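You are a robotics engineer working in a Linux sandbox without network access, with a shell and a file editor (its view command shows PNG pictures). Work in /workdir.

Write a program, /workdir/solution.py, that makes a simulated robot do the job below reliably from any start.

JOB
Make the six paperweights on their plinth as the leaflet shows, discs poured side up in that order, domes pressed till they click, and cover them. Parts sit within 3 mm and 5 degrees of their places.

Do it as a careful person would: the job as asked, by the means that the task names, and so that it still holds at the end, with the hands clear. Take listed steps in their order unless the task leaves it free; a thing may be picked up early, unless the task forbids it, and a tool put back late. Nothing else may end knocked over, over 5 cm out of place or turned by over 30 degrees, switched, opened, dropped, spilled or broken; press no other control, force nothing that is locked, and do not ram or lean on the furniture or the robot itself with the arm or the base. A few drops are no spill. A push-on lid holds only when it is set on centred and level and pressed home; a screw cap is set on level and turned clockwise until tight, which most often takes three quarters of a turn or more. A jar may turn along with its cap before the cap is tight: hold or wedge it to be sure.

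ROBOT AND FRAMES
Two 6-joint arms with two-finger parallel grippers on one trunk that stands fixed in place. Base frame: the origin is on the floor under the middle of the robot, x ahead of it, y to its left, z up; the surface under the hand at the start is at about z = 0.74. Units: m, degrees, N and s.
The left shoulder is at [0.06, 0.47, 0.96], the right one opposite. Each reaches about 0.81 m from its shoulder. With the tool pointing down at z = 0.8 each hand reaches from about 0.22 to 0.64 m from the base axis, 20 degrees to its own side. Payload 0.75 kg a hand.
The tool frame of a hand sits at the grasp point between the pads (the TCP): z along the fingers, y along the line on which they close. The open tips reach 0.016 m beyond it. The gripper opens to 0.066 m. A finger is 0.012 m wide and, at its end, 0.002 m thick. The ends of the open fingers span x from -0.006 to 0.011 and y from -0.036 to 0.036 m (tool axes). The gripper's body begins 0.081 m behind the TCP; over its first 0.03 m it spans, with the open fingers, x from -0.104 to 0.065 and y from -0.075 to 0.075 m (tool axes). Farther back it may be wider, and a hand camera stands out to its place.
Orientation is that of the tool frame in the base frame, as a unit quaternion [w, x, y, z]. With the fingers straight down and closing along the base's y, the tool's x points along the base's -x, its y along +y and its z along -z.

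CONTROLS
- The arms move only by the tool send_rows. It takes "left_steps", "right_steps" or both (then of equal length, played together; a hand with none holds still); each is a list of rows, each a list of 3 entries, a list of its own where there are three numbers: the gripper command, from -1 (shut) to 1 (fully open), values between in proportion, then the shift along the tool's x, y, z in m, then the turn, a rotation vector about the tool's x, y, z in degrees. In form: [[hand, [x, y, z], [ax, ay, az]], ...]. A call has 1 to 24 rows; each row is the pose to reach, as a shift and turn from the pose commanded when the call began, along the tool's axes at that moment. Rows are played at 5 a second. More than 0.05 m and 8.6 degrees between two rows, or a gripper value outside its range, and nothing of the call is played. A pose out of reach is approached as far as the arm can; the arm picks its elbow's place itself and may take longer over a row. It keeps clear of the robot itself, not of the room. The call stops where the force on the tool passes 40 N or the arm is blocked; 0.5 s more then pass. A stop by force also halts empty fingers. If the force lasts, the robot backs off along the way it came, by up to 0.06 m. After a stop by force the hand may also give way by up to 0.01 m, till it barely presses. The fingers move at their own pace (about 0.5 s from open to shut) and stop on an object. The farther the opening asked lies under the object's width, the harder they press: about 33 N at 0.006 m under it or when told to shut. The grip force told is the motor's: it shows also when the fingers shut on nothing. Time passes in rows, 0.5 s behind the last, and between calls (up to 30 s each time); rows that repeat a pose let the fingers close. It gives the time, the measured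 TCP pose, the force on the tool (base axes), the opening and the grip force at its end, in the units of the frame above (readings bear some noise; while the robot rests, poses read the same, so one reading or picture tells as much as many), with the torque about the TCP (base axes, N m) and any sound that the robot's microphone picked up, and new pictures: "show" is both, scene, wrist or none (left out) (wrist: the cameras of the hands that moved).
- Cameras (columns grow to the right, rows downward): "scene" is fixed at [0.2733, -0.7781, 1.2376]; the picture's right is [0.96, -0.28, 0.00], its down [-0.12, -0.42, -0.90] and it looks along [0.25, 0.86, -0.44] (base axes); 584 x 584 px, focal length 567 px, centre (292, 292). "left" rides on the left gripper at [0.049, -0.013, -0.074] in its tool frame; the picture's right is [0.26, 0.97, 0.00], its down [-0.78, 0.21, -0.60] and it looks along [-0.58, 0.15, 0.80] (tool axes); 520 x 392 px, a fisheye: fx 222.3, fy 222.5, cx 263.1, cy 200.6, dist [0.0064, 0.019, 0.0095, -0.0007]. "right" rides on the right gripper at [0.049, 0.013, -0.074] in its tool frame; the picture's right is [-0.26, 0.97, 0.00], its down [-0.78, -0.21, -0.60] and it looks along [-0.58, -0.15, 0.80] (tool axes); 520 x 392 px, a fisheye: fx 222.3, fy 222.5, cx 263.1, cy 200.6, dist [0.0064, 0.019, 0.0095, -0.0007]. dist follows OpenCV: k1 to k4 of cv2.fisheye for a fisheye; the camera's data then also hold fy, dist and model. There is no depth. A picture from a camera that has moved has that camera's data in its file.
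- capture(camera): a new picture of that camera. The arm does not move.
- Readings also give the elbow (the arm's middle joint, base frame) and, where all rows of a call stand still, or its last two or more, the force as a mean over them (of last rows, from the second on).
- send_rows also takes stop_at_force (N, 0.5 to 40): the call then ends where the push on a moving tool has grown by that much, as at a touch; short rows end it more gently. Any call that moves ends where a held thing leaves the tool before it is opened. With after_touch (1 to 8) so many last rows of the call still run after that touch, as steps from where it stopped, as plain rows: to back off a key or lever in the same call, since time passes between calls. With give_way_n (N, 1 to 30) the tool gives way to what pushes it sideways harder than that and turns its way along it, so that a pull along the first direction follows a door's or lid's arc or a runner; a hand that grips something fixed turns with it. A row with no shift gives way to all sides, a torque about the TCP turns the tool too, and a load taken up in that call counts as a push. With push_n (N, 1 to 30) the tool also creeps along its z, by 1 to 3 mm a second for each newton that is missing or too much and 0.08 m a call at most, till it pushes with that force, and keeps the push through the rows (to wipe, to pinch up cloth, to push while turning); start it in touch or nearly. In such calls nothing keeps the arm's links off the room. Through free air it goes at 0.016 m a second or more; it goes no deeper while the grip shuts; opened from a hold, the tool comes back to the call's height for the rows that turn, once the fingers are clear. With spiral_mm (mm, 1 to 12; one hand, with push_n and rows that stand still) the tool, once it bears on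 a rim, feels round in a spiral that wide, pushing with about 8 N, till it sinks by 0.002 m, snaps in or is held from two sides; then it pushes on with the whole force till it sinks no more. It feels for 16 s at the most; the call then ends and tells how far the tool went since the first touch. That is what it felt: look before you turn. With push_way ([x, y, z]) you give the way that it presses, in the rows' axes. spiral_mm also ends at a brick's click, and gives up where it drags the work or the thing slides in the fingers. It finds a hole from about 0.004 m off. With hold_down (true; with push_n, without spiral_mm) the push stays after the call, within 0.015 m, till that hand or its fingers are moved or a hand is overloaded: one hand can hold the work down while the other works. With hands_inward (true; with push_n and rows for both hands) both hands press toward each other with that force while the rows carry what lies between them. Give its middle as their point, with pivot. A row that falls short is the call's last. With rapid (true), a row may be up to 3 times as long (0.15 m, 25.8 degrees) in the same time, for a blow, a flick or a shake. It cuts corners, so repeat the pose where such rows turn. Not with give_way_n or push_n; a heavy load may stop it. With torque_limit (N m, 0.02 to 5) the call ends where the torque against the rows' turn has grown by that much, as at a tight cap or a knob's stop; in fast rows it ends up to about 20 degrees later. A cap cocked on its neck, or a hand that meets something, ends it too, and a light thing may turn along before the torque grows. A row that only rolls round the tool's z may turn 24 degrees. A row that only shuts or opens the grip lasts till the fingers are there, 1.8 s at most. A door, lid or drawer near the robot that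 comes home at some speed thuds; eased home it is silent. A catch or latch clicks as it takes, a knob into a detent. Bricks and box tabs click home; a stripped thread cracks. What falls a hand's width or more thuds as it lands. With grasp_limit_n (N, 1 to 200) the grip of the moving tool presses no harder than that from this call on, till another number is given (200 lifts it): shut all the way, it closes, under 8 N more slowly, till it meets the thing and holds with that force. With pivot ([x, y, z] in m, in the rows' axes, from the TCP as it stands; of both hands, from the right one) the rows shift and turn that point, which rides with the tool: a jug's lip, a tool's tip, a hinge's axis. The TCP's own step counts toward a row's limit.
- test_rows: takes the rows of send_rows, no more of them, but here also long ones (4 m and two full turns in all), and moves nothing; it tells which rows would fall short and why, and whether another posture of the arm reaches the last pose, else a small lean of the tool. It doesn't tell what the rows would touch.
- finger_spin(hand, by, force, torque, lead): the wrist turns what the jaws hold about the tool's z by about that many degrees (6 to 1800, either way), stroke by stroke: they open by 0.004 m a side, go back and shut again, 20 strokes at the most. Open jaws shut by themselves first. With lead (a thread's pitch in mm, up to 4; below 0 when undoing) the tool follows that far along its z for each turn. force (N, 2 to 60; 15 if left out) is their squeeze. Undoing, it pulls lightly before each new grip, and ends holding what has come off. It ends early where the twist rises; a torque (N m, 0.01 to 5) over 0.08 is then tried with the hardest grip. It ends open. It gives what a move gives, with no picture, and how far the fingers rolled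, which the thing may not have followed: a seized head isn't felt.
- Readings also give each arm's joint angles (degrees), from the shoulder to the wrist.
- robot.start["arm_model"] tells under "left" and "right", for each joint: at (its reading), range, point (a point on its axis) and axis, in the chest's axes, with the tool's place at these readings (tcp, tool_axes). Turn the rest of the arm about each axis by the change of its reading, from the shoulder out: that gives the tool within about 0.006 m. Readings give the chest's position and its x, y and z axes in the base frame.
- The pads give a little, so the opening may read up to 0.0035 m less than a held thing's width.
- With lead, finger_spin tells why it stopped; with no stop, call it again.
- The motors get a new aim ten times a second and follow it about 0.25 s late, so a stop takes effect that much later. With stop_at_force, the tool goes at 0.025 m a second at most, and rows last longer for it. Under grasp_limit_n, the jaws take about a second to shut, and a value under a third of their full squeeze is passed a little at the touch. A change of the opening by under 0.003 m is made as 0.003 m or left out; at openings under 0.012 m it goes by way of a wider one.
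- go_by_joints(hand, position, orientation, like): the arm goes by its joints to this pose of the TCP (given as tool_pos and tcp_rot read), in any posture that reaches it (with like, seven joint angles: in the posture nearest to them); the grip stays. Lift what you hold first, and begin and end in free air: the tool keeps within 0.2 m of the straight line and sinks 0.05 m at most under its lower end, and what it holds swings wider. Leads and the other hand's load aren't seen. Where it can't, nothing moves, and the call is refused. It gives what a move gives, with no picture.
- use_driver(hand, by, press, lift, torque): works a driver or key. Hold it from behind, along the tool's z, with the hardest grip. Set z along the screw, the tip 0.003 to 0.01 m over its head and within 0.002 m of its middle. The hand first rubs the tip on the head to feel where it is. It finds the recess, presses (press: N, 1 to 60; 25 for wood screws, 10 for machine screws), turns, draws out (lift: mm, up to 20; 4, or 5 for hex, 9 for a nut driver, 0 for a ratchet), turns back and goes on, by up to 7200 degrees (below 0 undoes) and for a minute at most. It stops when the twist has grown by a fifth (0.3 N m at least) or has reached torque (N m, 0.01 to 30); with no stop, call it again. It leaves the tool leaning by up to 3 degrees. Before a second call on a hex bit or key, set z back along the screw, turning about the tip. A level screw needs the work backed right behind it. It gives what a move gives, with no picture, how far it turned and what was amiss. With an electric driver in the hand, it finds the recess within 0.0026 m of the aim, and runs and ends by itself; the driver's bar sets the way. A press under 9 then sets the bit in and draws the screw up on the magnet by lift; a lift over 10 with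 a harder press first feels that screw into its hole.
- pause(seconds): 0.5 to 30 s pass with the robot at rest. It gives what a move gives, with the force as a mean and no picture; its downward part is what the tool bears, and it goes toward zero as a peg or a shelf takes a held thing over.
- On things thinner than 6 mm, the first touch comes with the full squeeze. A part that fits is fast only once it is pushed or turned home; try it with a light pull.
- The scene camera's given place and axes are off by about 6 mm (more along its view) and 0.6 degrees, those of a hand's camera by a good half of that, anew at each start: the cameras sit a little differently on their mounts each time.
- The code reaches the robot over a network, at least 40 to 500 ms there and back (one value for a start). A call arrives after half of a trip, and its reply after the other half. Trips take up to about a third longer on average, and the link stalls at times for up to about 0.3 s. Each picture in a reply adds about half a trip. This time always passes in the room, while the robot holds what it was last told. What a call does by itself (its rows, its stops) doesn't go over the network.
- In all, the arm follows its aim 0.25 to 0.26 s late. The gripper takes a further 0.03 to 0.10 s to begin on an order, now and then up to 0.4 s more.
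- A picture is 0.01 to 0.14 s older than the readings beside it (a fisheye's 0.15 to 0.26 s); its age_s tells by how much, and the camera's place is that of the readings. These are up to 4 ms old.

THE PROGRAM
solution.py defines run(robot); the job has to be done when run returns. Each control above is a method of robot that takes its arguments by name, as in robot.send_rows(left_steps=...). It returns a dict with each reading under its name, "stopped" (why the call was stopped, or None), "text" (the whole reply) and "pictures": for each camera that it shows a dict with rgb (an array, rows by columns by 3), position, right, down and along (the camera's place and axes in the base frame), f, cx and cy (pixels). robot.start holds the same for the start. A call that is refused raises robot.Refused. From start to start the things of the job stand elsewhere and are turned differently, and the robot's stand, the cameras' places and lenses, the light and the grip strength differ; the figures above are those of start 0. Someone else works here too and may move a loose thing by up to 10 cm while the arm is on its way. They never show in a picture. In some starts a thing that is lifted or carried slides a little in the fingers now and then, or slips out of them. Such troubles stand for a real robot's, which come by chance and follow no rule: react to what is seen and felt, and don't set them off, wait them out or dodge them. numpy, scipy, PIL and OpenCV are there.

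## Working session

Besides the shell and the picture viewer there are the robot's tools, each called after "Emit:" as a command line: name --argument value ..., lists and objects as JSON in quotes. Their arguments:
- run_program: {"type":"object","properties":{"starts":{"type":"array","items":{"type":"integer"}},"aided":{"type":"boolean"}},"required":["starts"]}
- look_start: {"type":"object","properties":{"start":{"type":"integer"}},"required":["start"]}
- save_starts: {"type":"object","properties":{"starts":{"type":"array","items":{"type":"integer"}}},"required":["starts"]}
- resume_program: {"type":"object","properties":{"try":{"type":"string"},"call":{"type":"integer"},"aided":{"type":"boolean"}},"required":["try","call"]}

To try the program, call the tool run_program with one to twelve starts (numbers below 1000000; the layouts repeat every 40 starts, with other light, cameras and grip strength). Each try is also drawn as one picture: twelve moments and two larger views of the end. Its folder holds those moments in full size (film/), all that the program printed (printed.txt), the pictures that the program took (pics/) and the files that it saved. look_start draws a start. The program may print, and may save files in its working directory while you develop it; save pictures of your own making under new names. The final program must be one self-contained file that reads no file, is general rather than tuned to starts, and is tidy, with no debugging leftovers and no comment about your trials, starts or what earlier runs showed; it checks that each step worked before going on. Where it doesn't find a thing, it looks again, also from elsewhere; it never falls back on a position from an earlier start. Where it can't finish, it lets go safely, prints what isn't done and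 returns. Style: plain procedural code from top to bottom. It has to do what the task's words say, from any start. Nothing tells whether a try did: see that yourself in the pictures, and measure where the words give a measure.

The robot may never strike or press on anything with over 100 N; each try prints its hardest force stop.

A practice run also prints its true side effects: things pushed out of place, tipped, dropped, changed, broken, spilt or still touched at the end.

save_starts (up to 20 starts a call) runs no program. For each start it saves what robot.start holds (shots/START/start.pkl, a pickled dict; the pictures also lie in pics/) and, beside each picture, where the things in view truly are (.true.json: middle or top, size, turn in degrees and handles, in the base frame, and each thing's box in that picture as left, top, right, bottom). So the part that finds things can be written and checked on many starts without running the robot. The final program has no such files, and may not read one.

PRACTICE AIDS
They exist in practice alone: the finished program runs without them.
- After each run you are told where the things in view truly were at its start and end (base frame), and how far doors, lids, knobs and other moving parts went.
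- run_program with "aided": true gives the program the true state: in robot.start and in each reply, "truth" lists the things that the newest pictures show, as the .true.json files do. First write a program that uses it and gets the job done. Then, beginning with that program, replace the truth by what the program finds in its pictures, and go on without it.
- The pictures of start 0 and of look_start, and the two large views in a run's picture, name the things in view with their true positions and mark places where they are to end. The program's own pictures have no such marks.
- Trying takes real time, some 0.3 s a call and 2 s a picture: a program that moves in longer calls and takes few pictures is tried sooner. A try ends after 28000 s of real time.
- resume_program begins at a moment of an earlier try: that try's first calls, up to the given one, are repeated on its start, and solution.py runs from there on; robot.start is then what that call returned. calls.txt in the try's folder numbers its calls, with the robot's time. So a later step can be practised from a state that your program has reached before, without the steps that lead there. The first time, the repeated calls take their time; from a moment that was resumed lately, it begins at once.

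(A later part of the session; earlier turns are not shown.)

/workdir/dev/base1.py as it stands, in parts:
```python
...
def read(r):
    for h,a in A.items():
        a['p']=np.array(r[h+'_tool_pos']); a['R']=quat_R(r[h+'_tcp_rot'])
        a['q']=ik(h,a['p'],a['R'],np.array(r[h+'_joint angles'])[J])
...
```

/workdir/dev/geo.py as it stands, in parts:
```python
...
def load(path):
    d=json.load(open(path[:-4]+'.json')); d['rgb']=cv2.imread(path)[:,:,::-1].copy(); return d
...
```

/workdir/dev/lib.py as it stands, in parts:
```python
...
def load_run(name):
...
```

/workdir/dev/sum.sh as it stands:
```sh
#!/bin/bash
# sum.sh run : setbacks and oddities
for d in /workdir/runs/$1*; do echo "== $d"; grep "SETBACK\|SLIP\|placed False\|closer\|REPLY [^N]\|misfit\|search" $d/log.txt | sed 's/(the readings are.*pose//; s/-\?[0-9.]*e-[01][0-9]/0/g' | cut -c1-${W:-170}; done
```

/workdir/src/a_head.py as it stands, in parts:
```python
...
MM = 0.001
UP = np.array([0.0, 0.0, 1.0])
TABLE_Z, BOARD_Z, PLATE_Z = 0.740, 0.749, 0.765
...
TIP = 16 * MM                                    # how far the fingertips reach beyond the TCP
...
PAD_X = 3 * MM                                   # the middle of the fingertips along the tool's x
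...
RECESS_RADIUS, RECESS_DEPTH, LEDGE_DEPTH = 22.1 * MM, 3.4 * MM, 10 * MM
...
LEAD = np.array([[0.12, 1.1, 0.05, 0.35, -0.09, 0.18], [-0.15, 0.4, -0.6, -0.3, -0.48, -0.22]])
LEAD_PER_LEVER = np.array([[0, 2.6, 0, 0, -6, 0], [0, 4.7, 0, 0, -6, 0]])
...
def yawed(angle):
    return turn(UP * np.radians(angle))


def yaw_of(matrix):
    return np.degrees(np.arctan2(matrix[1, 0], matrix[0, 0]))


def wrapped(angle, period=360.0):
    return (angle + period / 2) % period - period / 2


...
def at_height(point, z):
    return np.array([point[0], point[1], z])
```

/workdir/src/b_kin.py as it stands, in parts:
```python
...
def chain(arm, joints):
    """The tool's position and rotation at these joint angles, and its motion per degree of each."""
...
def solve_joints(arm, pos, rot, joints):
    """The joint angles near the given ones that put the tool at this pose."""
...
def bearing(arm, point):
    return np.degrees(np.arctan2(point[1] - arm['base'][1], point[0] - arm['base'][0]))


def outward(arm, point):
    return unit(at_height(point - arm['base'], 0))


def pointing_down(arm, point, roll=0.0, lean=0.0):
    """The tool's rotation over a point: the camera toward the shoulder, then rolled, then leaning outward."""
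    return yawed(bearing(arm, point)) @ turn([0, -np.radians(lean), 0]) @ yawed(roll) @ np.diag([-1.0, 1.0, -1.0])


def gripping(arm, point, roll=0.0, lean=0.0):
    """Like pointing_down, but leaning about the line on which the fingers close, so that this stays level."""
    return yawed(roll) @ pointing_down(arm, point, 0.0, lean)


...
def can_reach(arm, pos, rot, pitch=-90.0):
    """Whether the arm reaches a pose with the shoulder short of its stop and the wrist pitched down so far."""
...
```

Emit:
run_program --starts '[3,5,6,8]'

```text
start 3: the program ran to its end; ended at 41 s after 12 calls; force stops 0; side effects: none; picture: runs/023_start3/film.png
truly, at the start (base frame, m): slate plinth middle [0.592, -0.038, 0.752], turned -76.0 degrees; metal setting middle [0.517, 0.219, 0.758], turned 16.0 degrees; teal poured disc middle [0.54, -0.357, 0.759], turned -90.0 degrees; metal setting middle [0.553, 0.152, 0.758], turned -90.0 degrees; orange poured disc middle [0.598, -0.357, 0.759], turned -90.0 degrees; metal setting middle [0.604, 0.218, 0.758], turned 24.0 degrees; purple poured disc middle [0.54, -0.233, 0.759], turned -90.0 degrees; metal setting middle [0.625, 0.152, 0.758], turned -90.0 degrees; yellow poured disc middle [0.598, -0.295, 0.759], turned -90.0 degrees; metal setting middle [0.697, 0.224, 0.758], turned -90.0 degrees; blue poured disc middle [0.598, -0.233, 0.759], turned -90.0 degrees; metal setting middle [0.697, 0.152, 0.758], turned -90.0 degrees; pink poured disc middle [0.54, -0.295, 0.759], turned -90.0 degrees; clear cover middle [0.723, -0.295, 0.784], turned -90.0 degrees; glass dome middle [0.52, 0.394, 0.758], turned -5.0 degrees; glass dome middle [0.519, 0.306, 0.76], turned -139.0 degrees
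truly, at the end (base frame, m): slate plinth middle [0.684, -0.027, 0.752], turned -78.0 degrees; metal setting middle [0.517, 0.219, 0.758], turned 16.0 degrees; teal poured disc middle [0.54, -0.357, 0.759], turned -90.0 degrees; metal setting middle [0.553, 0.152, 0.758], turned -90.0 degrees; orange poured disc middle [0.598, -0.357, 0.759], turned -90.0 degrees; metal setting middle [0.604, 0.218, 0.758], turned 24.0 degrees; purple poured disc middle [0.54, -0.233, 0.759], turned -90.0 degrees; metal setting middle [0.625, 0.152, 0.758], turned -90.0 degrees; yellow poured disc middle [0.598, -0.295, 0.759], turned -90.0 degrees; metal setting middle [0.697, 0.224, 0.758], turned -90.0 degrees; blue poured disc middle [0.598, -0.233, 0.759], turned -90.0 degrees; metal setting middle [0.697, 0.152, 0.758], turned -90.0 degrees; pink poured disc middle [0.54, -0.295, 0.759], turned -90.0 degrees; clear cover middle [0.723, -0.295, 0.784], turned -90.0 degrees; glass dome middle [0.52, 0.394, 0.758], turned -5.0 degrees; glass dome middle [0.519, 0.306, 0.76], turned -139.0 degrees
Stopped: the plinth is out of reach. Not done: pink setting, blue setting, yellow setting, purple setting, orange setting, teal setting, pink disc, blue disc, yellow disc, purple disc, orange disc, teal disc, pink dome, blue dome, yellow dome, purple dome, orange dome, teal dome, cover.

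start 5: the program ran to its end; ended at 781 s after 356 calls; force stops 0; side effects: none; picture: runs/023_start5/film.png
truly, at the start (base frame, m): slate plinth middle [0.45, -0.015, 0.752], turned 7.0 degrees; metal setting middle [0.426, 0.266, 0.758], turned -25.0 degrees; teal poured disc middle [0.44, -0.307, 0.759], turned -90.0 degrees; metal setting middle [0.407, 0.195, 0.756], turned -1.0 degrees; orange poured disc middle [0.498, -0.307, 0.759], turned -90.0 degrees; metal setting middle [0.525, 0.274, 0.758], turned -90.0 degrees; purple poured disc middle [0.44, -0.183, 0.759], turned -90.0 degrees; metal setting middle [0.525, 0.202, 0.758], turned -90.0 degrees; yellow poured disc middle [0.498, -0.245, 0.759], turned -90.0 degrees; metal setting middle [0.592, 0.256, 0.758], turned -111.0 degrees; blue poured disc middle [0.498, -0.183, 0.759], turned -90.0 degrees; metal setting middle [0.622, 0.174, 0.758], turned 145.0 degrees; pink poured disc middle [0.44, -0.245, 0.759], turned -90.0 degrees; clear cover middle [0.623, -0.245, 0.784], turned -90.0 degrees; glass dome middle [0.417, 0.423, 0.76], turned -101.0 degrees; glass dome middle [0.453, 0.346, 0.76], turned -90.0 degrees
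truly, at the end (base frame, m): slate plinth middle [0.31, -0.014, 0.752], turned 10.0 degrees; metal setting middle [0.305, 0.018, 0.77], turned -84.0 degrees; teal poured disc middle [0.382, -0.036, 0.775], turned -66.0 degrees; orange poured disc middle [0.318, -0.046, 0.775], turned -62.0 degrees; metal setting middle [0.37, 0.029, 0.77], turned -126.0 degrees; purple poured disc middle [0.252, -0.058, 0.775], turned -59.0 degrees; metal setting middle [0.251, -0.058, 0.77], turned -132.0 degrees; yellow poured disc middle [0.37, 0.029, 0.775], turned -60.0 degrees; metal setting middle [0.317, -0.046, 0.77], turned -155.0 degrees; blue poured disc middle [0.306, 0.019, 0.775], turned -46.0 degrees; metal setting middle [0.382, -0.036, 0.77], turned 111.0 degrees; clear cover middle [0.311, -0.013, 0.791], turned 10.0 degrees; glass dome middle [0.241, 0.006, 0.784], turned -165.0 degrees; glass dome middle [0.305, 0.018, 0.784], turned -137.0 degrees; glass dome middle [0.37, 0.029, 0.784], turned -109.0 degrees; glass dome middle [0.251, -0.058, 0.784], turned -140.0 degrees

start 6: the program ran to its end; ended at 767 s after 340 calls; force stops 0; side effects: none; picture: runs/023_start6/film.png
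truly, at the start (base frame, m): slate plinth middle [0.477, 0.003, 0.752], turned -85.0 degrees; metal setting middle [0.413, 0.28, 0.758], turned -153.0 degrees; teal poured disc middle [0.44, -0.311, 0.759], turned -89.0 degrees; metal setting middle [0.444, 0.21, 0.758], turned -164.0 degrees; orange poured disc middle [0.498, -0.309, 0.759], turned -89.0 degrees; metal setting middle [0.497, 0.284, 0.758], turned -72.0 degrees; purple poured disc middle [0.438, -0.187, 0.759], turned -89.0 degrees; metal setting middle [0.523, 0.21, 0.758], turned -85.0 degrees; yellow poured disc middle [0.497, -0.248, 0.759], turned -89.0 degrees; metal setting middle [0.588, 0.288, 0.758], turned -85.0 degrees; blue poured disc middle [0.496, -0.186, 0.759], turned -89.0 degrees; metal setting middle [0.607, 0.194, 0.758], turned 152.0 degrees; pink poured disc middle [0.439, -0.249, 0.759], turned -89.0 degrees; clear cover middle [0.622, -0.245, 0.784], turned -89.0 degrees; glass dome middle [0.432, 0.418, 0.76], turned -85.0 degrees; glass dome middle [0.438, 0.347, 0.76], turned -85.0 degrees
truly, at the end (base frame, m): slate plinth middle [0.311, 0.007, 0.752], turned -82.0 degrees; metal setting middle [0.288, -0.064, 0.77], turned 162.0 degrees; teal poured disc middle [0.335, 0.075, 0.775], turned -51.0 degrees; metal setting middle [0.278, 0.001, 0.77], turned 163.0 degrees; orange poured disc middle [0.344, 0.01, 0.775], turned -51.0 degrees; metal setting middle [0.269, 0.067, 0.77], turned -112.0 degrees; purple poured disc middle [0.352, -0.055, 0.775], turned -61.0 degrees; metal setting middle [0.353, -0.055, 0.77], turned -119.0 degrees; yellow poured disc middle [0.27, 0.067, 0.775], turned -44.0 degrees; metal setting middle [0.344, 0.01, 0.77], turned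 -124.0 degrees; blue poured disc middle [0.279, 0.001, 0.775], turned -59.0 degrees; metal setting middle [0.335, 0.076, 0.77], turned 123.0 degrees; pink poured disc middle [0.288, -0.064, 0.775], turned -62.0 degrees; clear cover middle [0.311, 0.007, 0.791], turned -82.0 degrees; glass dome middle [0.288, -0.064, 0.784], turned -143.0 degrees; glass dome middle [0.278, 0.001, 0.784], turned -133.0 degrees

start 8: the program ran to its end; ended at 837 s after 389 calls; force stops 1, the hardest at 40 N; side effects: none; picture: runs/023_start8/film.png
truly, at the start (base frame, m): slate plinth middle [0.52, -0.047, 0.752], turned -87.0 degrees; metal setting middle [0.503, 0.224, 0.758], turned -90.0 degrees; teal poured disc middle [0.49, -0.357, 0.759], turned -90.0 degrees; metal setting middle [0.503, 0.152, 0.758], turned -90.0 degrees; orange poured disc middle [0.548, -0.357, 0.759], turned -90.0 degrees; metal setting middle [0.575, 0.224, 0.758], turned -90.0 degrees; purple poured disc middle [0.49, -0.233, 0.759], turned -90.0 degrees; metal setting middle [0.575, 0.152, 0.758], turned -90.0 degrees; yellow poured disc middle [0.548, -0.295, 0.759], turned -90.0 degrees; metal setting middle [0.647, 0.224, 0.758], turned -90.0 degrees; blue poured disc middle [0.548, -0.233, 0.759], turned -90.0 degrees; metal setting middle [0.697, 0.133, 0.755], turned 133.0 degrees; pink poured disc middle [0.49, -0.295, 0.759], turned -90.0 degrees; clear cover middle [0.673, -0.295, 0.784], turned -90.0 degrees; glass dome middle [0.503, 0.368, 0.76], turned -90.0 degrees; glass dome middle [0.503, 0.296, 0.76], turned -90.0 degrees
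truly, at the end (base frame, m): slate plinth middle [0.284, -0.023, 0.752], turned -92.0 degrees; metal setting middle [0.248, -0.089, 0.77], turned -129.0 degrees; teal poured disc middle [0.318, 0.042, 0.775], turned -73.0 degrees; metal setting middle [0.252, -0.022, 0.77], turned -125.0 degrees; orange poured disc middle [0.315, -0.025, 0.775], turned -21.0 degrees; metal setting middle [0.253, 0.043, 0.77], turned -131.0 degrees; purple poured disc middle [0.316, -0.091, 0.775], turned 11.0 degrees; metal setting middle [0.316, -0.09, 0.77], turned -126.0 degrees; yellow poured disc middle [0.253, 0.044, 0.775], turned -41.0 degrees; metal setting middle [0.316, -0.025, 0.77], turned -124.0 degrees; blue poured disc middle [0.252, -0.022, 0.775], turned -55.0 degrees; metal setting middle [0.318, 0.043, 0.77], turned 132.0 degrees; pink poured disc middle [0.247, -0.089, 0.775], turned -45.0 degrees; clear cover middle [0.284, -0.022, 0.791], turned -91.0 degrees; glass dome middle [0.248, -0.089, 0.784], turned -144.0 degrees; glass dome middle [0.252, -0.022, 0.784], turned -139.0 degrees
```

```bash
cd /workdir; cut -c1-220 runs/023_start3/log.txt; cat runs/023_start3/calls.txt | cut -c1-120; dev/sum.sh 023; grep ANCHOR runs/023*/log.txt
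```

```text
c0 v-1 ANCHOR right [0.02 0.26 0.07 0.10 0.00 -0.01]
c2 v-1    miss [-0.05 0.11 0.15 0.34 -0.32 -0.15] [0.42 0.91 -1.26]
c2 v-1 ANCHOR left [-0.01 0.37 0.03 0.01 -0.01 0.03]
c4 v-1    miss [0.04 -0.02 0.24 0.37 -0.04 0.10] [-0.64 -1.58 -1.23]
c4 v0 eye left 0.782 [-1.99 -0.55 0.14]
c4 v0 search ((0.682 328 8.1) (0.68 328 8.6) (0.68 328 8.0) (0.184 308 3.7))
c4 v0 joints left [0.33 0.47 -5.19 0.67 -0.90] [604.8 -18.1 -73.2] rms [0.19]
c5 v0    miss [0.01 -0.06 0.04 0.09 -0.24 0.03] [0.60 -0.32 0.10]
c6 v0    miss [0.09 0.28 -0.21 -0.09 0.87 0.09] [-1.90 0.68 -3.03]
c6 v1 eye right 0.752 [0.92 -1.33 -3.05]
c6 v1 search ((0.721 366 16.2) (0.726 367 17.9) (0.561 250 6.1) (0.73 367 18.5))
c6 v1 joints right [-0.07 -0.31 0.69 -0.63 0.30] [594.4 -35.1 -78.0] rms [0.06]
c7 v1    miss [0.02 -0.43 0.76 0.15 0.00 0.01] [-2.43 0.70 -0.17]
c7 v2 sight 0.747 344 [0.97 0.15 -0.12]
c7 v2 joints right [0.01 -0.35 0.58 -0.90 0.37] [596.6 -34.5 -78.1] rms [0.20 0.25]
c8 v2    miss [-0.08 0.06 0.04 0.09 0.01 0.00] [-0.27 -0.66 -0.90]
c8 v3 sight 0.773 371 [0.34 -0.75 -0.41]
c8 v3 joints right [-0.17 -0.08 0.75 -0.95 -0.26] [595.5 -34.7 -77.5] rms [0.30 0.29 0.27]
c9 v3    miss [-0.19 -0.10 0.65 0.30 0.13 -0.22] [-3.28 -1.52 -3.27]
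c9 v4 pinch 0.195 284 [-4.04 -7.14 -0.20] (-25.4 21.6)
c10 v4    miss [-0.08 -0.81 0.91 0.05 -0.14 0.13] [-2.69 -0.71 2.80]
c10 v5 search ((0.642 404 8.4) (0.64 404 8.5) (0.635 404 8.4) (0.344 404 4.5))
c10 v5 joints right [-0.22 -0.01 0.91 -0.81 -0.36] [685.2 -27.1 -79.2] rms [0.37 0.30 0.32 0.34]
c11 v5    miss [-0.04 0.63 0.30 -0.30 -0.26 -0.06] [-0.34 1.22 -4.52]
c12 v5    miss [0.30 0.18 -0.35 -0.39 -0.07 0.19] [2.07 0.05 0.97]
1 0.9 s go_by_joints
2 3.8 s send_rows
3 4.8 s go_by_joints
4 8.3 s send_rows
5 13.8 s send_rows
6 18.6 s send_rows
7 22.7 s send_rows
8 27.7 s send_rows
9 30.3 s send_rows
10 33.9 s send_rows
11 36.4 s send_rows
12 40.8 s send_rows
== /workdir/runs/023_start3
c4 v0 search ((0.682 328 8.1) (0.68 328 8.6) (0.68 328 8.0) (0.184 308 3.7))
c6 v1 search ((0.721 366 16.2) (0.726 367 17.9) (0.561 250 6.1) (0.73 367 18.5))
c10 v5 search ((0.642 404 8.4) (0.64 404 8.5) (0.635 404 8.4) (0.344 404 4.5))
== /workdir/runs/023_start5
c4 v0 search ((0.745 346 17.5) (0.737 346 17.7) (0.735 345 17.2) (0.231 327 1.6))
c19 v4 search ((0.714 398 15.8) (0.699 398 16.4) (0.51 308 4.7) (0.704 398 15.9))
c25 v8 search ((0.649 382 15.1) (0.647 382 15.8) (0.645 380 15.0) (0.427 325 3.2))
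c36 v13 REPLY stopped in row 7 (left hand): the held thing left the tool; the commanded pose is now the measured one (stopped in row 7 (left hand): the held thing left th
c36 v13 SLIP [370.1 193.9 835.0]
c152 v61 SETBACK the disc needs another grip
c349 v122    misfit [-1.02 -2.09 5.95] [0.77 0.09 -0.05] -0.101 [5.22 7.00 4.91 6.69]
c353 v123    misfit [-1.32 -1.49 -0.45] [0.07 -0.11 0.09] 0.0699 [-0.72 -0.55 -0.35 -0.18]
== /workdir/runs/023_start6
c4 v0 search ((0.732 359 16.7) (0.722 359 16.8) (0.718 359 16.9) (0.474 344 3.8))
c20 v4 search ((0.701 394 17.6) (0.691 394 18.8) (0.474 338 6.1) (0.164 394 3.7))
c26 v8 search ((0.698 404 19.7) (0.692 404 17.4) (0.396 398 3.5) (0.687 404 18.1))
c333 v115    misfit [0.31 -0.41 5.88] [-0.14 0.17 -0.03] -0.883 [6.33 6.00 5.76 5.42]
c337 v116    misfit [0.37 -0.80 -0.49] [0.05 0.02 -0.20] -0.4 [-0.50 -0.40 -0.58 -0.47]
== /workdir/runs/023_start8
c4 v0 search ((0.738 324 15.8) (0.724 322 15.4) (0.724 324 15.1) (0.184 292 4.0))
c6 v1 search ((0.73 397 20.7) (0.721 396 23.7) (0.735 396 23.2) (0.6 261 10.6))
c25 v5 search ((0.738 395 21.1) (0.712 395 20.7) (0.718 395 20.0) (0.391 404 3.3))
c27 v7 search ((0.775 264 17.8) (0.575 270 8.3) (0.756 263 17.0) (0.17 302 4.5))
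c32 v8 REPLY stopped in row 3 (right hand): the force on the tool passed its limit at 40 N  is now the measured one) (1.6 5.6 -1.9)
c39 v9 search ((0.736 388 18.2) (0.728 388 17.8) (0.726 388 18.8) (0.412 404 2.0))
c45 v13 search ((0.656 384 20.4) (0.646 383 20.1) (0.647 384 19.4) (0.169 343 2.7))
c117 v45 closer setting [692.9 137.5 745.1] 0.417 16.7
c118 v46 SETBACK a setting is out of reach
c120 v48 closer setting [692.8 137.4 745.3] 0.434 16.4
c129 v50 SETBACK the setting needs another grip
c381 v128    misfit [-0.13 -1.58 6.15] [2.10 0.38 0.04] -0.822 [4.41 9.28 3.10 7.97]
c382 v129    misfit [-0.15 -1.26 4.30] [1.95 0.24 0.64] 0.373 [2.46 7.00 1.66 6.20]
c386 v130    misfit [0.87 0.01 -0.38] [0.09 0.11 0.61] -0.0208 [-0.29 -0.08 -0.67 -0.46]
runs/023_start3/log.txt:c0 v-1 ANCHOR right [0.02 0.26 0.07 0.10 0.00 -0.01]
runs/023_start3/log.txt:c2 v-1 ANCHOR left [-0.01 0.37 0.03 0.01 -0.01 0.03]
runs/023_start5/log.txt:c0 v-1 ANCHOR right [-0.05 0.22 -0.02 0.06 -0.01 -0.03]
runs/023_start5/log.txt:c2 v-1 ANCHOR left [0.03 0.35 0.07 0.05 -0.04 0.03]
runs/023_start5/log.txt:c37 v14 ANCHOR left [0.02 0.04 0.09 -0.07 -0.04 -0.00]
runs/023_start6/log.txt:c0 v-1 ANCHOR right [-0.03 0.28 -0.03 0.05 -0.01 -0.09]
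runs/023_start6/log.txt:c2 v-1 ANCHOR left [-0.02 0.33 -0.04 0.03 -0.02 0.02]
runs/023_start8/log.txt:c0 v-1 ANCHOR right [0.01 0.18 0.05 0.02 0.05 0.03]
runs/023_start8/log.txt:c2 v-1 ANCHOR left [-0.06 0.36 -0.06 0.02 0.05 -0.06]
runs/023_start8/log.txt:c39 v9 ANCHOR right [0.01 -0.06 0.19 -0.03 -0.55 0.10]
```

View /workdir/runs/023_start3/film.png

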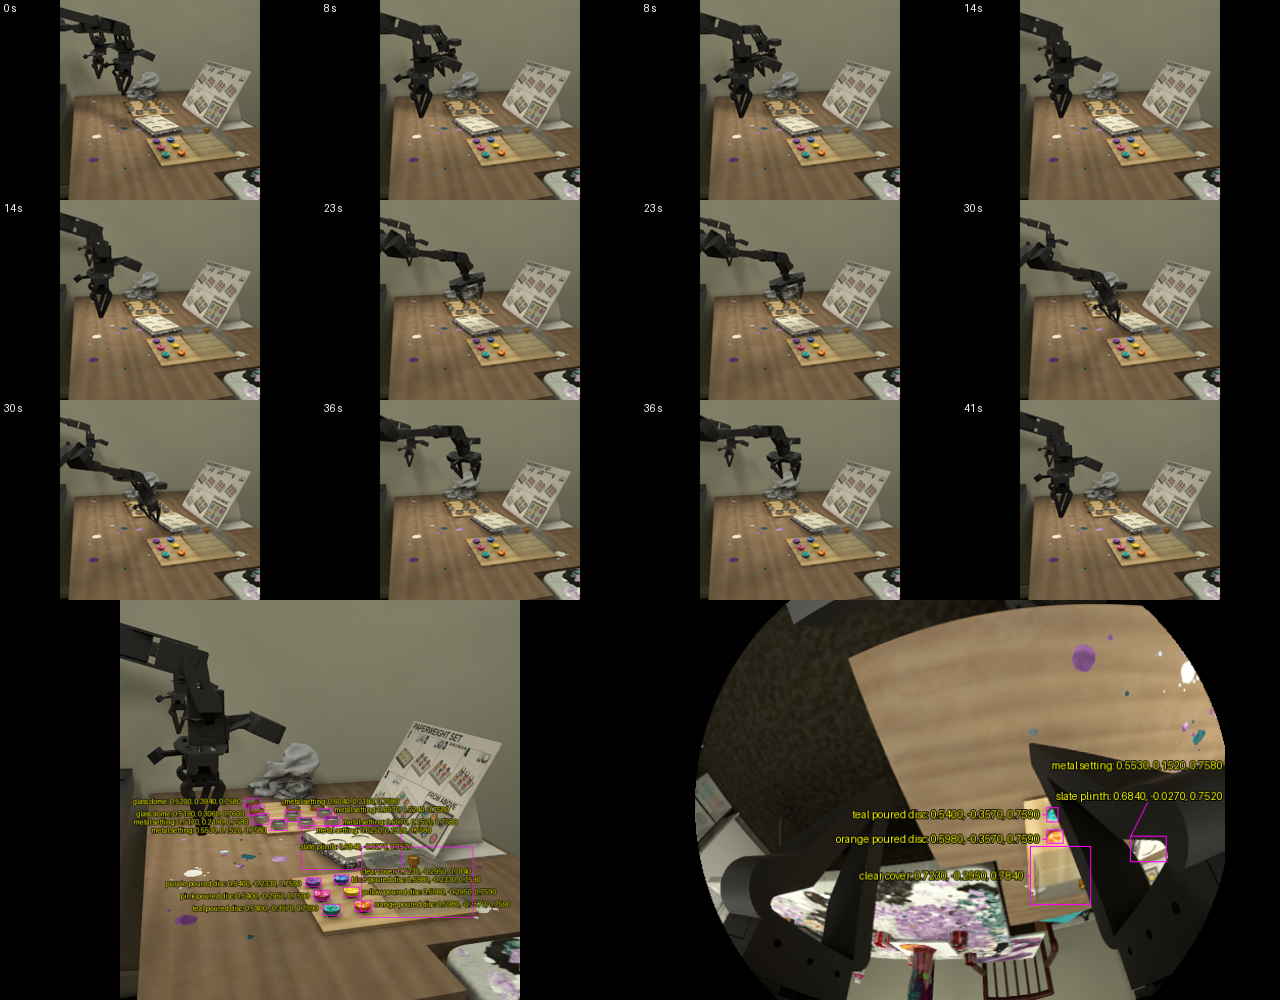

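```bash
cd /workdir; cat > /tmp/t.py <<'E'
exec(open('/workdir/dev/lib.py').read())
V,K=load_run('023_start3'); arm=V[5]['arm']; print(arm['base'],arm['chest']+arm['point'][1],arm['errors'])
st=pickle.load(open(glob.glob('/workdir/shots/*/start.pkl')[0],'rb')); print(st['arm_model']['right']['range'])
for lean in range(20,76,5):
    r=max(r for r in np.arange(.5,.8,.002) if can_reach(arm,(p:=at_height(arm['base']+[r,0,0],.762))-pointing_down(arm,p,0,lean)@[PAD_X+4*MM,0,TIP],pointing_down(arm,p,0,lean)))
    p=at_height(arm['base']+[r,0,0],.762); rot=pointing_down(arm,p,0,lean); j=solve_joints(arm,p-rot@[PAD_X+4*MM,0,TIP],rot,V[4]['arm']['joints'])
    print(lean,round(r,3),j)
def need(pos,rot,bridges):
    best=99
    for centre,yaw in bridges:
        tip=pos+rot@np.r_[centre,0]*MM-UP*RECESS_DEPTH; roll=wrapped(yaw_of(rot)+yaw-bearing(arm,tip),180)
        for lean in range(0,63,2):
            axes=gripping(arm,tip,roll,lean); tcp=tip-axes@[PAD_X+0.15*MM*lean,0,TIP]
            if can_reach(arm,tcp+0.003*outward(arm,tcp),axes): best=min(best,lean); break
    return best
B=[((x,0),0) for x in (-66,0,66)]+[((x,y),90) for x in (-33,33) for y in (-33,33)]
B2=B+[((x,y),90) for x in (-93,93) for y in (-33,33)]+[((x,y),0) for x in (-66,0,66) for y in (-60,60)]
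for b in (B,B2):
  for y in (0,-.027):
    for x in (.62,.64,.66,.685,.70): print(y,x,[need(np.array([x,y,PLATE_Z]),yawed(a),b) for a in range(-90,90,15)])
E
python3 /tmp/t.py; awk '{c=substr($1,2)+0; if (c>=115 && c<=140) print}' runs/023_start8/log.txt | grep -v "miss\|  plinth" | cut -c1-220;  awk '{c=substr($1,2)+0; if (c>=8 && c<=40) print}' runs/023_start8/log.txt | grep -v "miss\|  plinth" | cut -c1-160
```

```text
[ 0.06 -0.47  0.91] [ 0.06 -0.47  0.96] [ 0.   -0.17 -0.08  0.75 -0.95 -0.26]
[[-175.0, 175.0], [-104.0, 70.0], [0.0, 0.0], [2.0, 178.0], [-175.0, 175.0], [-105.0, 126.0], [-175.0, 175.0]]
20 0.65 [ 0.   62.39 42.91 -0.   54.74 -0.05]
25 0.666 [ 0.   62.48 44.04 -0.   48.52 -0.05]
30 0.684 [ 0.   63.64 43.32 -0.   43.08 -0.05]
35 0.7 [ 0.   64.59 43.31  0.   37.14 -0.05]
40 0.714 [ 0.   65.38 43.9   0.   30.76 -0.06]
45 0.728 [ 0.   66.73 43.61  0.   24.7  -0.06]
50 0.74 [ 0.   68.04 43.66  0.01 18.35 -0.06]
55 0.748 [ 0.   68.73 45.23  0.02 11.08 -0.07]
60 0.75 [   0.     68.41   49.19 -180.13   -2.46  180.08]
65 0.75 [   0.     68.41   52.78 -179.96    6.14  179.9 ]
70 0.746 [   0.     68.29   56.96 -179.99   15.2   179.93]
75 0.74 [   0.     68.55   60.66 -179.99   24.14  179.94]
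0 0.62 [46, 36, 36, 36, 36, 42, 50, 32, 26, 26, 30, 42]
0 0.64 [99, 42, 40, 42, 42, 52, 99, 38, 32, 32, 36, 52]
0 0.66 [99, 50, 46, 46, 48, 99, 99, 44, 36, 36, 42, 99]
0 0.685 [99, 99, 60, 60, 99, 99, 99, 52, 44, 44, 54, 99]
0 0.7 [99, 99, 99, 99, 99, 99, 99, 99, 48, 48, 99, 99]
-0.027 0.62 [36, 30, 30, 30, 30, 34, 38, 26, 22, 22, 24, 34]
-0.027 0.64 [44, 36, 36, 36, 36, 44, 44, 30, 26, 26, 30, 44]
-0.027 0.66 [52, 42, 40, 40, 42, 99, 54, 36, 30, 32, 38, 99]
-0.027 0.685 [99, 50, 48, 48, 52, 99, 99, 44, 38, 38, 46, 99]
-0.027 0.7 [99, 99, 56, 54, 99, 99, 99, 48, 42, 44, 56, 99]
0 0.62 [26, 28, 34, 36, 30, 26, 26, 22, 24, 26, 22, 24]
0 0.64 [32, 34, 38, 40, 34, 32, 32, 28, 28, 30, 28, 30]
0 0.66 [40, 40, 44, 46, 40, 40, 38, 32, 34, 34, 32, 38]
0 0.685 [50, 48, 56, 54, 48, 50, 48, 40, 42, 40, 40, 50]
0 0.7 [99, 54, 99, 99, 52, 99, 99, 44, 46, 46, 46, 99]
-0.027 0.62 [20, 22, 28, 30, 24, 20, 18, 18, 20, 20, 18, 18]
-0.027 0.64 [26, 28, 34, 34, 28, 26, 24, 22, 24, 24, 22, 24]
-0.027 0.66 [32, 34, 40, 38, 34, 32, 30, 28, 30, 28, 28, 32]
-0.027 0.685 [40, 42, 48, 46, 40, 42, 38, 34, 36, 34, 34, 42]
-0.027 0.7 [46, 46, 56, 50, 46, 48, 44, 38, 40, 38, 40, 50]
c115 v43 survey setting ((dome [497.9 371.3 751.0] 0.489) (dome [569.5 299.8 748.3] 0.446) (dome [646.2 372.8 743.4] 0.447) (dome [497.0 300.1 751.8] 0.479) (dome [576.0 398.3 746.0] 0.346) (setting [684.6 138.2 748.2] 0
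c116 v44 survey setting ((dome [643.2 371.6 750.2] 0.484) (dome [641.9 299.5 751.5] 0.443) (dome [570.7 301.2 751.8] 0.423) (setting [691.6 135.5 742.3] 0.404) (dome [582.9 405.6 747.1] 0.499) (setting [798.4 84.6 745.3]
c117 v45 closer setting [692.9 137.5 745.1] 0.417 16.7
c118 v46 hover setting 0.434 168 [2.92 0.11 -4.55] [695.8 137.6 740.6] tilt 23.9 (19.5 42.9)
c118 v46 SETBACK a setting is out of reach
c118 v46 ===== setting teal
c119 v47 survey setting ((dome [643.1 300.6 753.3] 0.427) (setting [904.2 96.2 745.0] 0.403) (setting [693.1 136.8 743.6] 0.389) (setting [841.1 10.8 749.0] 0.354) (setting [831.7 92.7 745.6] 0.271) (setting [832.4 274.9
c120 v48 closer setting [692.8 137.4 745.3] 0.434 16.4
c121 v49 hover setting 0.44 167 [2.89 -0.18 -4.23] [695.7 137.2 741.0] tilt 23.1 (18.7 42.9)
c122 v50 hover setting 0.427 168 [0.49 -0.99 -0.92] [696.2 136.2 740.1] tilt 22.5 (11.1 43.4)
c129 v50 shut [-1.99 0.31 -1.14] 40.6 plan [15.0 -0.32 19.0]
c129 v50 SETBACK the setting needs another grip
c129 v50 ===== setting teal
c134 v51 survey setting ((setting [333.5 217.5 735.3] 0.635) (dome [499.9 370.9 746.1] 0.438) (setting [244.6 48.7 758.4] 0.454) (dome [489.6 295.4 745.2] 0.361))
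c135 v52 hover setting 0.578 188 [-0.75 2.16 5.04] [332.8 219.6 740.3] tilt 0.667 (7.43e-15 -0)
c138 v52 shut [-0.63 0.01 0.67] 40.3 plan [3.74 0.02 21.3]
c139 v53    held 0.469 185 [4.14 0.22 21.6] tilt [-0.65 9.90 0.11]
c139 v53 gap setting teal [0.82 0.23 23.3]
c8 v3 sight 0.772 377 [1.38 0.50 0.07]
c8 v3 joints right [0.01 -0.29 0.45 -4.14 -1.56] [538.2 -43.8 -88.5] rms [0.60 0.47 0.39]
c9 v4 pinch 0.777 281 [0.34 -1.37 -0.54] (-39.7 6.1)
c13 v4 drag [-24.8 -3.67 -0.59] 4.8 0.022
c14 v4 drag [-52.8 -2.42 -0.75] 5.1 0.022
c15 v4 drag [-81.7 -1.59 -0.57] 5.0 0.022
c16 v4 drag [-108.6 -1.59 -0.71] 4.9 0.022
c17 v4 drag [-134.5 -1.66 -0.73] 5.0 0.022
c18 v4 drag [-161.9 -1.90 -0.39] 5.1 0.022
c19 v4 drag [-188.8 2.47 0.03] 5.2 0.022
c20 v4 drag [-209.6 16.2 -0.83] 6.3 0.022
c21 v4 drag [-235.1 32.4 -1.18] 7.6 0.022
c25 v5 search ((0.738 395 21.1) (0.712 395 20.7) (0.718 395 20.0) (0.391 404 3.3))
c25 v5 joints right [0.73 -1.70 0.43 -3.31 -1.38] [318.5 -8.04 -93.9] rms [0.84 0.46 0.29 0.24]
c26 v6 pinch 0.0709 290 [2.03 0.12 0.16] (25.1 -0)
c27 v7 search ((0.775 264 17.8) (0.575 270 8.3) (0.756 263 17.0) (0.17 302 4.5))
c27 v7 joints right [0.71 -1.67 0.36 -3.35 -1.30] [303.5 -100.5 -93.1] rms [0.84 0.47 0.29 0.26 0.21]
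c28 v8 pinch 0.764 298 [2.96 -0.06 -1.50] (30.1 -0)
c32 v8 REPLY stopped in row 3 (right hand): the force on the tool passed its limit at 40 N (the readings are from after the stop); the commanded pose is now the
c32 v8 drag [1.66 8.37 -0.32] 10.0 0.022
c33 v8 drag [-38.3 112.7 4.50] 5.6 0.0217
c34 v8 drag [36.5 61.4 0.55] 0 0.0217
c35 v8 drag [-4.02 86.5 -0.12] 1.1 0.022
c39 v9 search ((0.736 388 18.2) (0.728 388 17.8) (0.726 388 18.8) (0.412 404 2.0))
c39 v9 joints right [0.85 -1.93 0.40 -3.20 -1.30] [303.9 -16.3 -93.8] rms [0.87 0.47 0.28 0.14 0.27 0.38]
c39 v9 ANCHOR right [0.01 -0.06 0.19 -0.03 -0.55 0.10]
```

```bash
cd /workdir; cat > dev/an8.py <<'E'
exec(open('/workdir/dev/lib.py').read())
rows=[]
for name in [os.path.basename(d) for p in sys.argv[1:] for d in sorted(glob.glob('/workdir/runs/'+p+'*'))]:
    V,K=load_run(name); arms={}
    for e in V.values(): arms[e['arm']['name']]=e['arm']
    for k in K:
        if k['tag']=='move' and k.get('free') and k['anchored'] and not k['cover'] and k['hand'] in arms:
            a=arms[k['hand']]; pos,rot,J=chain(a,k['joints'])
            rows.append((name,k['hand'],k['joints'],k['aim']-k['joints'],k['way'],k['run'],J[2]*180/np.pi,k['opening'],pos))
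print(len(rows))
th=[0.1,0.4,0.6,0.6,0.5,0.6]
for j in range(6):
    for w in (1,-1):
        s=[r for r in rows if r[4][j]==w and r[5][j]>th[j] and abs(r[3][j])<4]
        y=np.array([r[3][j] for r in s]); x=np.array([r[6][j] for r in s])
        keys=sorted({r[:2] for r in s}); G=np.array([[r[:2]==k for k in keys] for r in s],float)
        c=np.linalg.lstsq(np.c_[G,x-x.mean()],y,rcond=None)[0]; old=LEAD_PER_LEVER[int(w<0),j]
        res=y-np.c_[G,x-x.mean()]@c; out=[]
        for g in (0,.15,.3,.45,.7):
            est={}; err=[]
            for r,e0 in zip(s,y-c[:-1].mean()-c[-1]*(x-x.mean())):
                e=est.get(r[:2],0); err.append(e0-e); est[r[:2]]=e+g*np.clip(e0-e,-.6,.6)
            out.append(np.sqrt(np.mean(np.square(err))))
        print(j,w,len(s),'slope %.2f (old %.1f) lever %.2f sd %.3f'%(c[-1],old,x.mean(),x.std()),'const(new slope) %.2f const(old slope) %.2f (LEAD %.2f)'%(c[:-1].mean()-c[-1]*x.mean(),(y-old*x).mean(),LEAD[int(w<0),j]),'between %.2f res %.2f'%(c[:-1].std(),res.std()),np.array(out))
E
python3 dev/an8.py 023
```

```text
671
0 1 202 slope 0.00 (old 0.0) lever 0.00 sd 0.000 const(new slope) 0.06 const(old slope) 0.05 (LEAD 0.12) between 0.06 res 0.12 [0.13 0.13 0.13 0.14 0.15]
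0 -1 223 slope 0.00 (old 0.0) lever 0.00 sd 0.000 const(new slope) -0.16 const(old slope) -0.16 (LEAD -0.15) between 0.02 res 0.13 [0.13 0.14 0.14 0.14 0.15]
1 1 424 slope 1.47 (old 2.6) lever -0.52 sd 0.069 const(new slope) 0.34 const(old slope) 0.90 (LEAD 1.10) between 0.13 res 0.17 [0.21 0.17 0.18 0.18 0.2 ]
1 -1 165 slope 4.44 (old 4.7) lever -0.49 sd 0.108 const(new slope) 0.26 const(old slope) 0.33 (LEAD 0.40) between 0.14 res 0.15 [0.19 0.16 0.17 0.18 0.19]
2 1 196 slope 0.30 (old 0.0) lever -0.28 sd 0.038 const(new slope) 0.04 const(old slope) -0.03 (LEAD 0.05) between 0.10 res 0.28 [0.29 0.29 0.3  0.31 0.34]
2 -1 173 slope -2.16 (old 0.0) lever -0.32 sd 0.026 const(new slope) -1.52 const(old slope) -0.75 (LEAD -0.60) between 0.18 res 0.29 [0.33 0.3  0.31 0.32 0.34]
3 1 32 slope 19.38 (old 0.0) lever 0.00 sd 0.012 const(new slope) 0.16 const(old slope) 0.10 (LEAD 0.35) between 0.36 res 0.14 [0.29 0.25 0.25 0.25 0.25]
3 -1 33 slope 1.99 (old 0.0) lever -0.01 sd 0.012 const(new slope) -0.26 const(old slope) -0.26 (LEAD -0.30) between 0.24 res 0.18 [0.26 0.24 0.24 0.25 0.26]
4 1 217 slope 3.11 (old -6.0) lever -0.03 sd 0.022 const(new slope) 0.18 const(old slope) -0.07 (LEAD -0.09) between 0.06 res 0.23 [0.23 0.23 0.24 0.25 0.27]
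4 -1 373 slope 3.35 (old -6.0) lever -0.02 sd 0.025 const(new slope) -0.11 const(old slope) -0.39 (LEAD -0.48) between 0.14 res 0.24 [0.26 0.25 0.26 0.27 0.29]
5 1 108 slope 10679.18 (old 0.0) lever 0.00 sd 0.000 const(new slope) 0.20 const(old slope) 0.18 (LEAD 0.18) between 0.14 res 0.19 [0.21 0.2  0.21 0.21 0.23]
5 -1 122 slope -1687.49 (old 0.0) lever 0.00 sd 0.000 const(new slope) -0.09 const(old slope) -0.06 (LEAD -0.22) between 0.13 res 0.17 [0.19 0.18 0.18 0.18 0.19]
```

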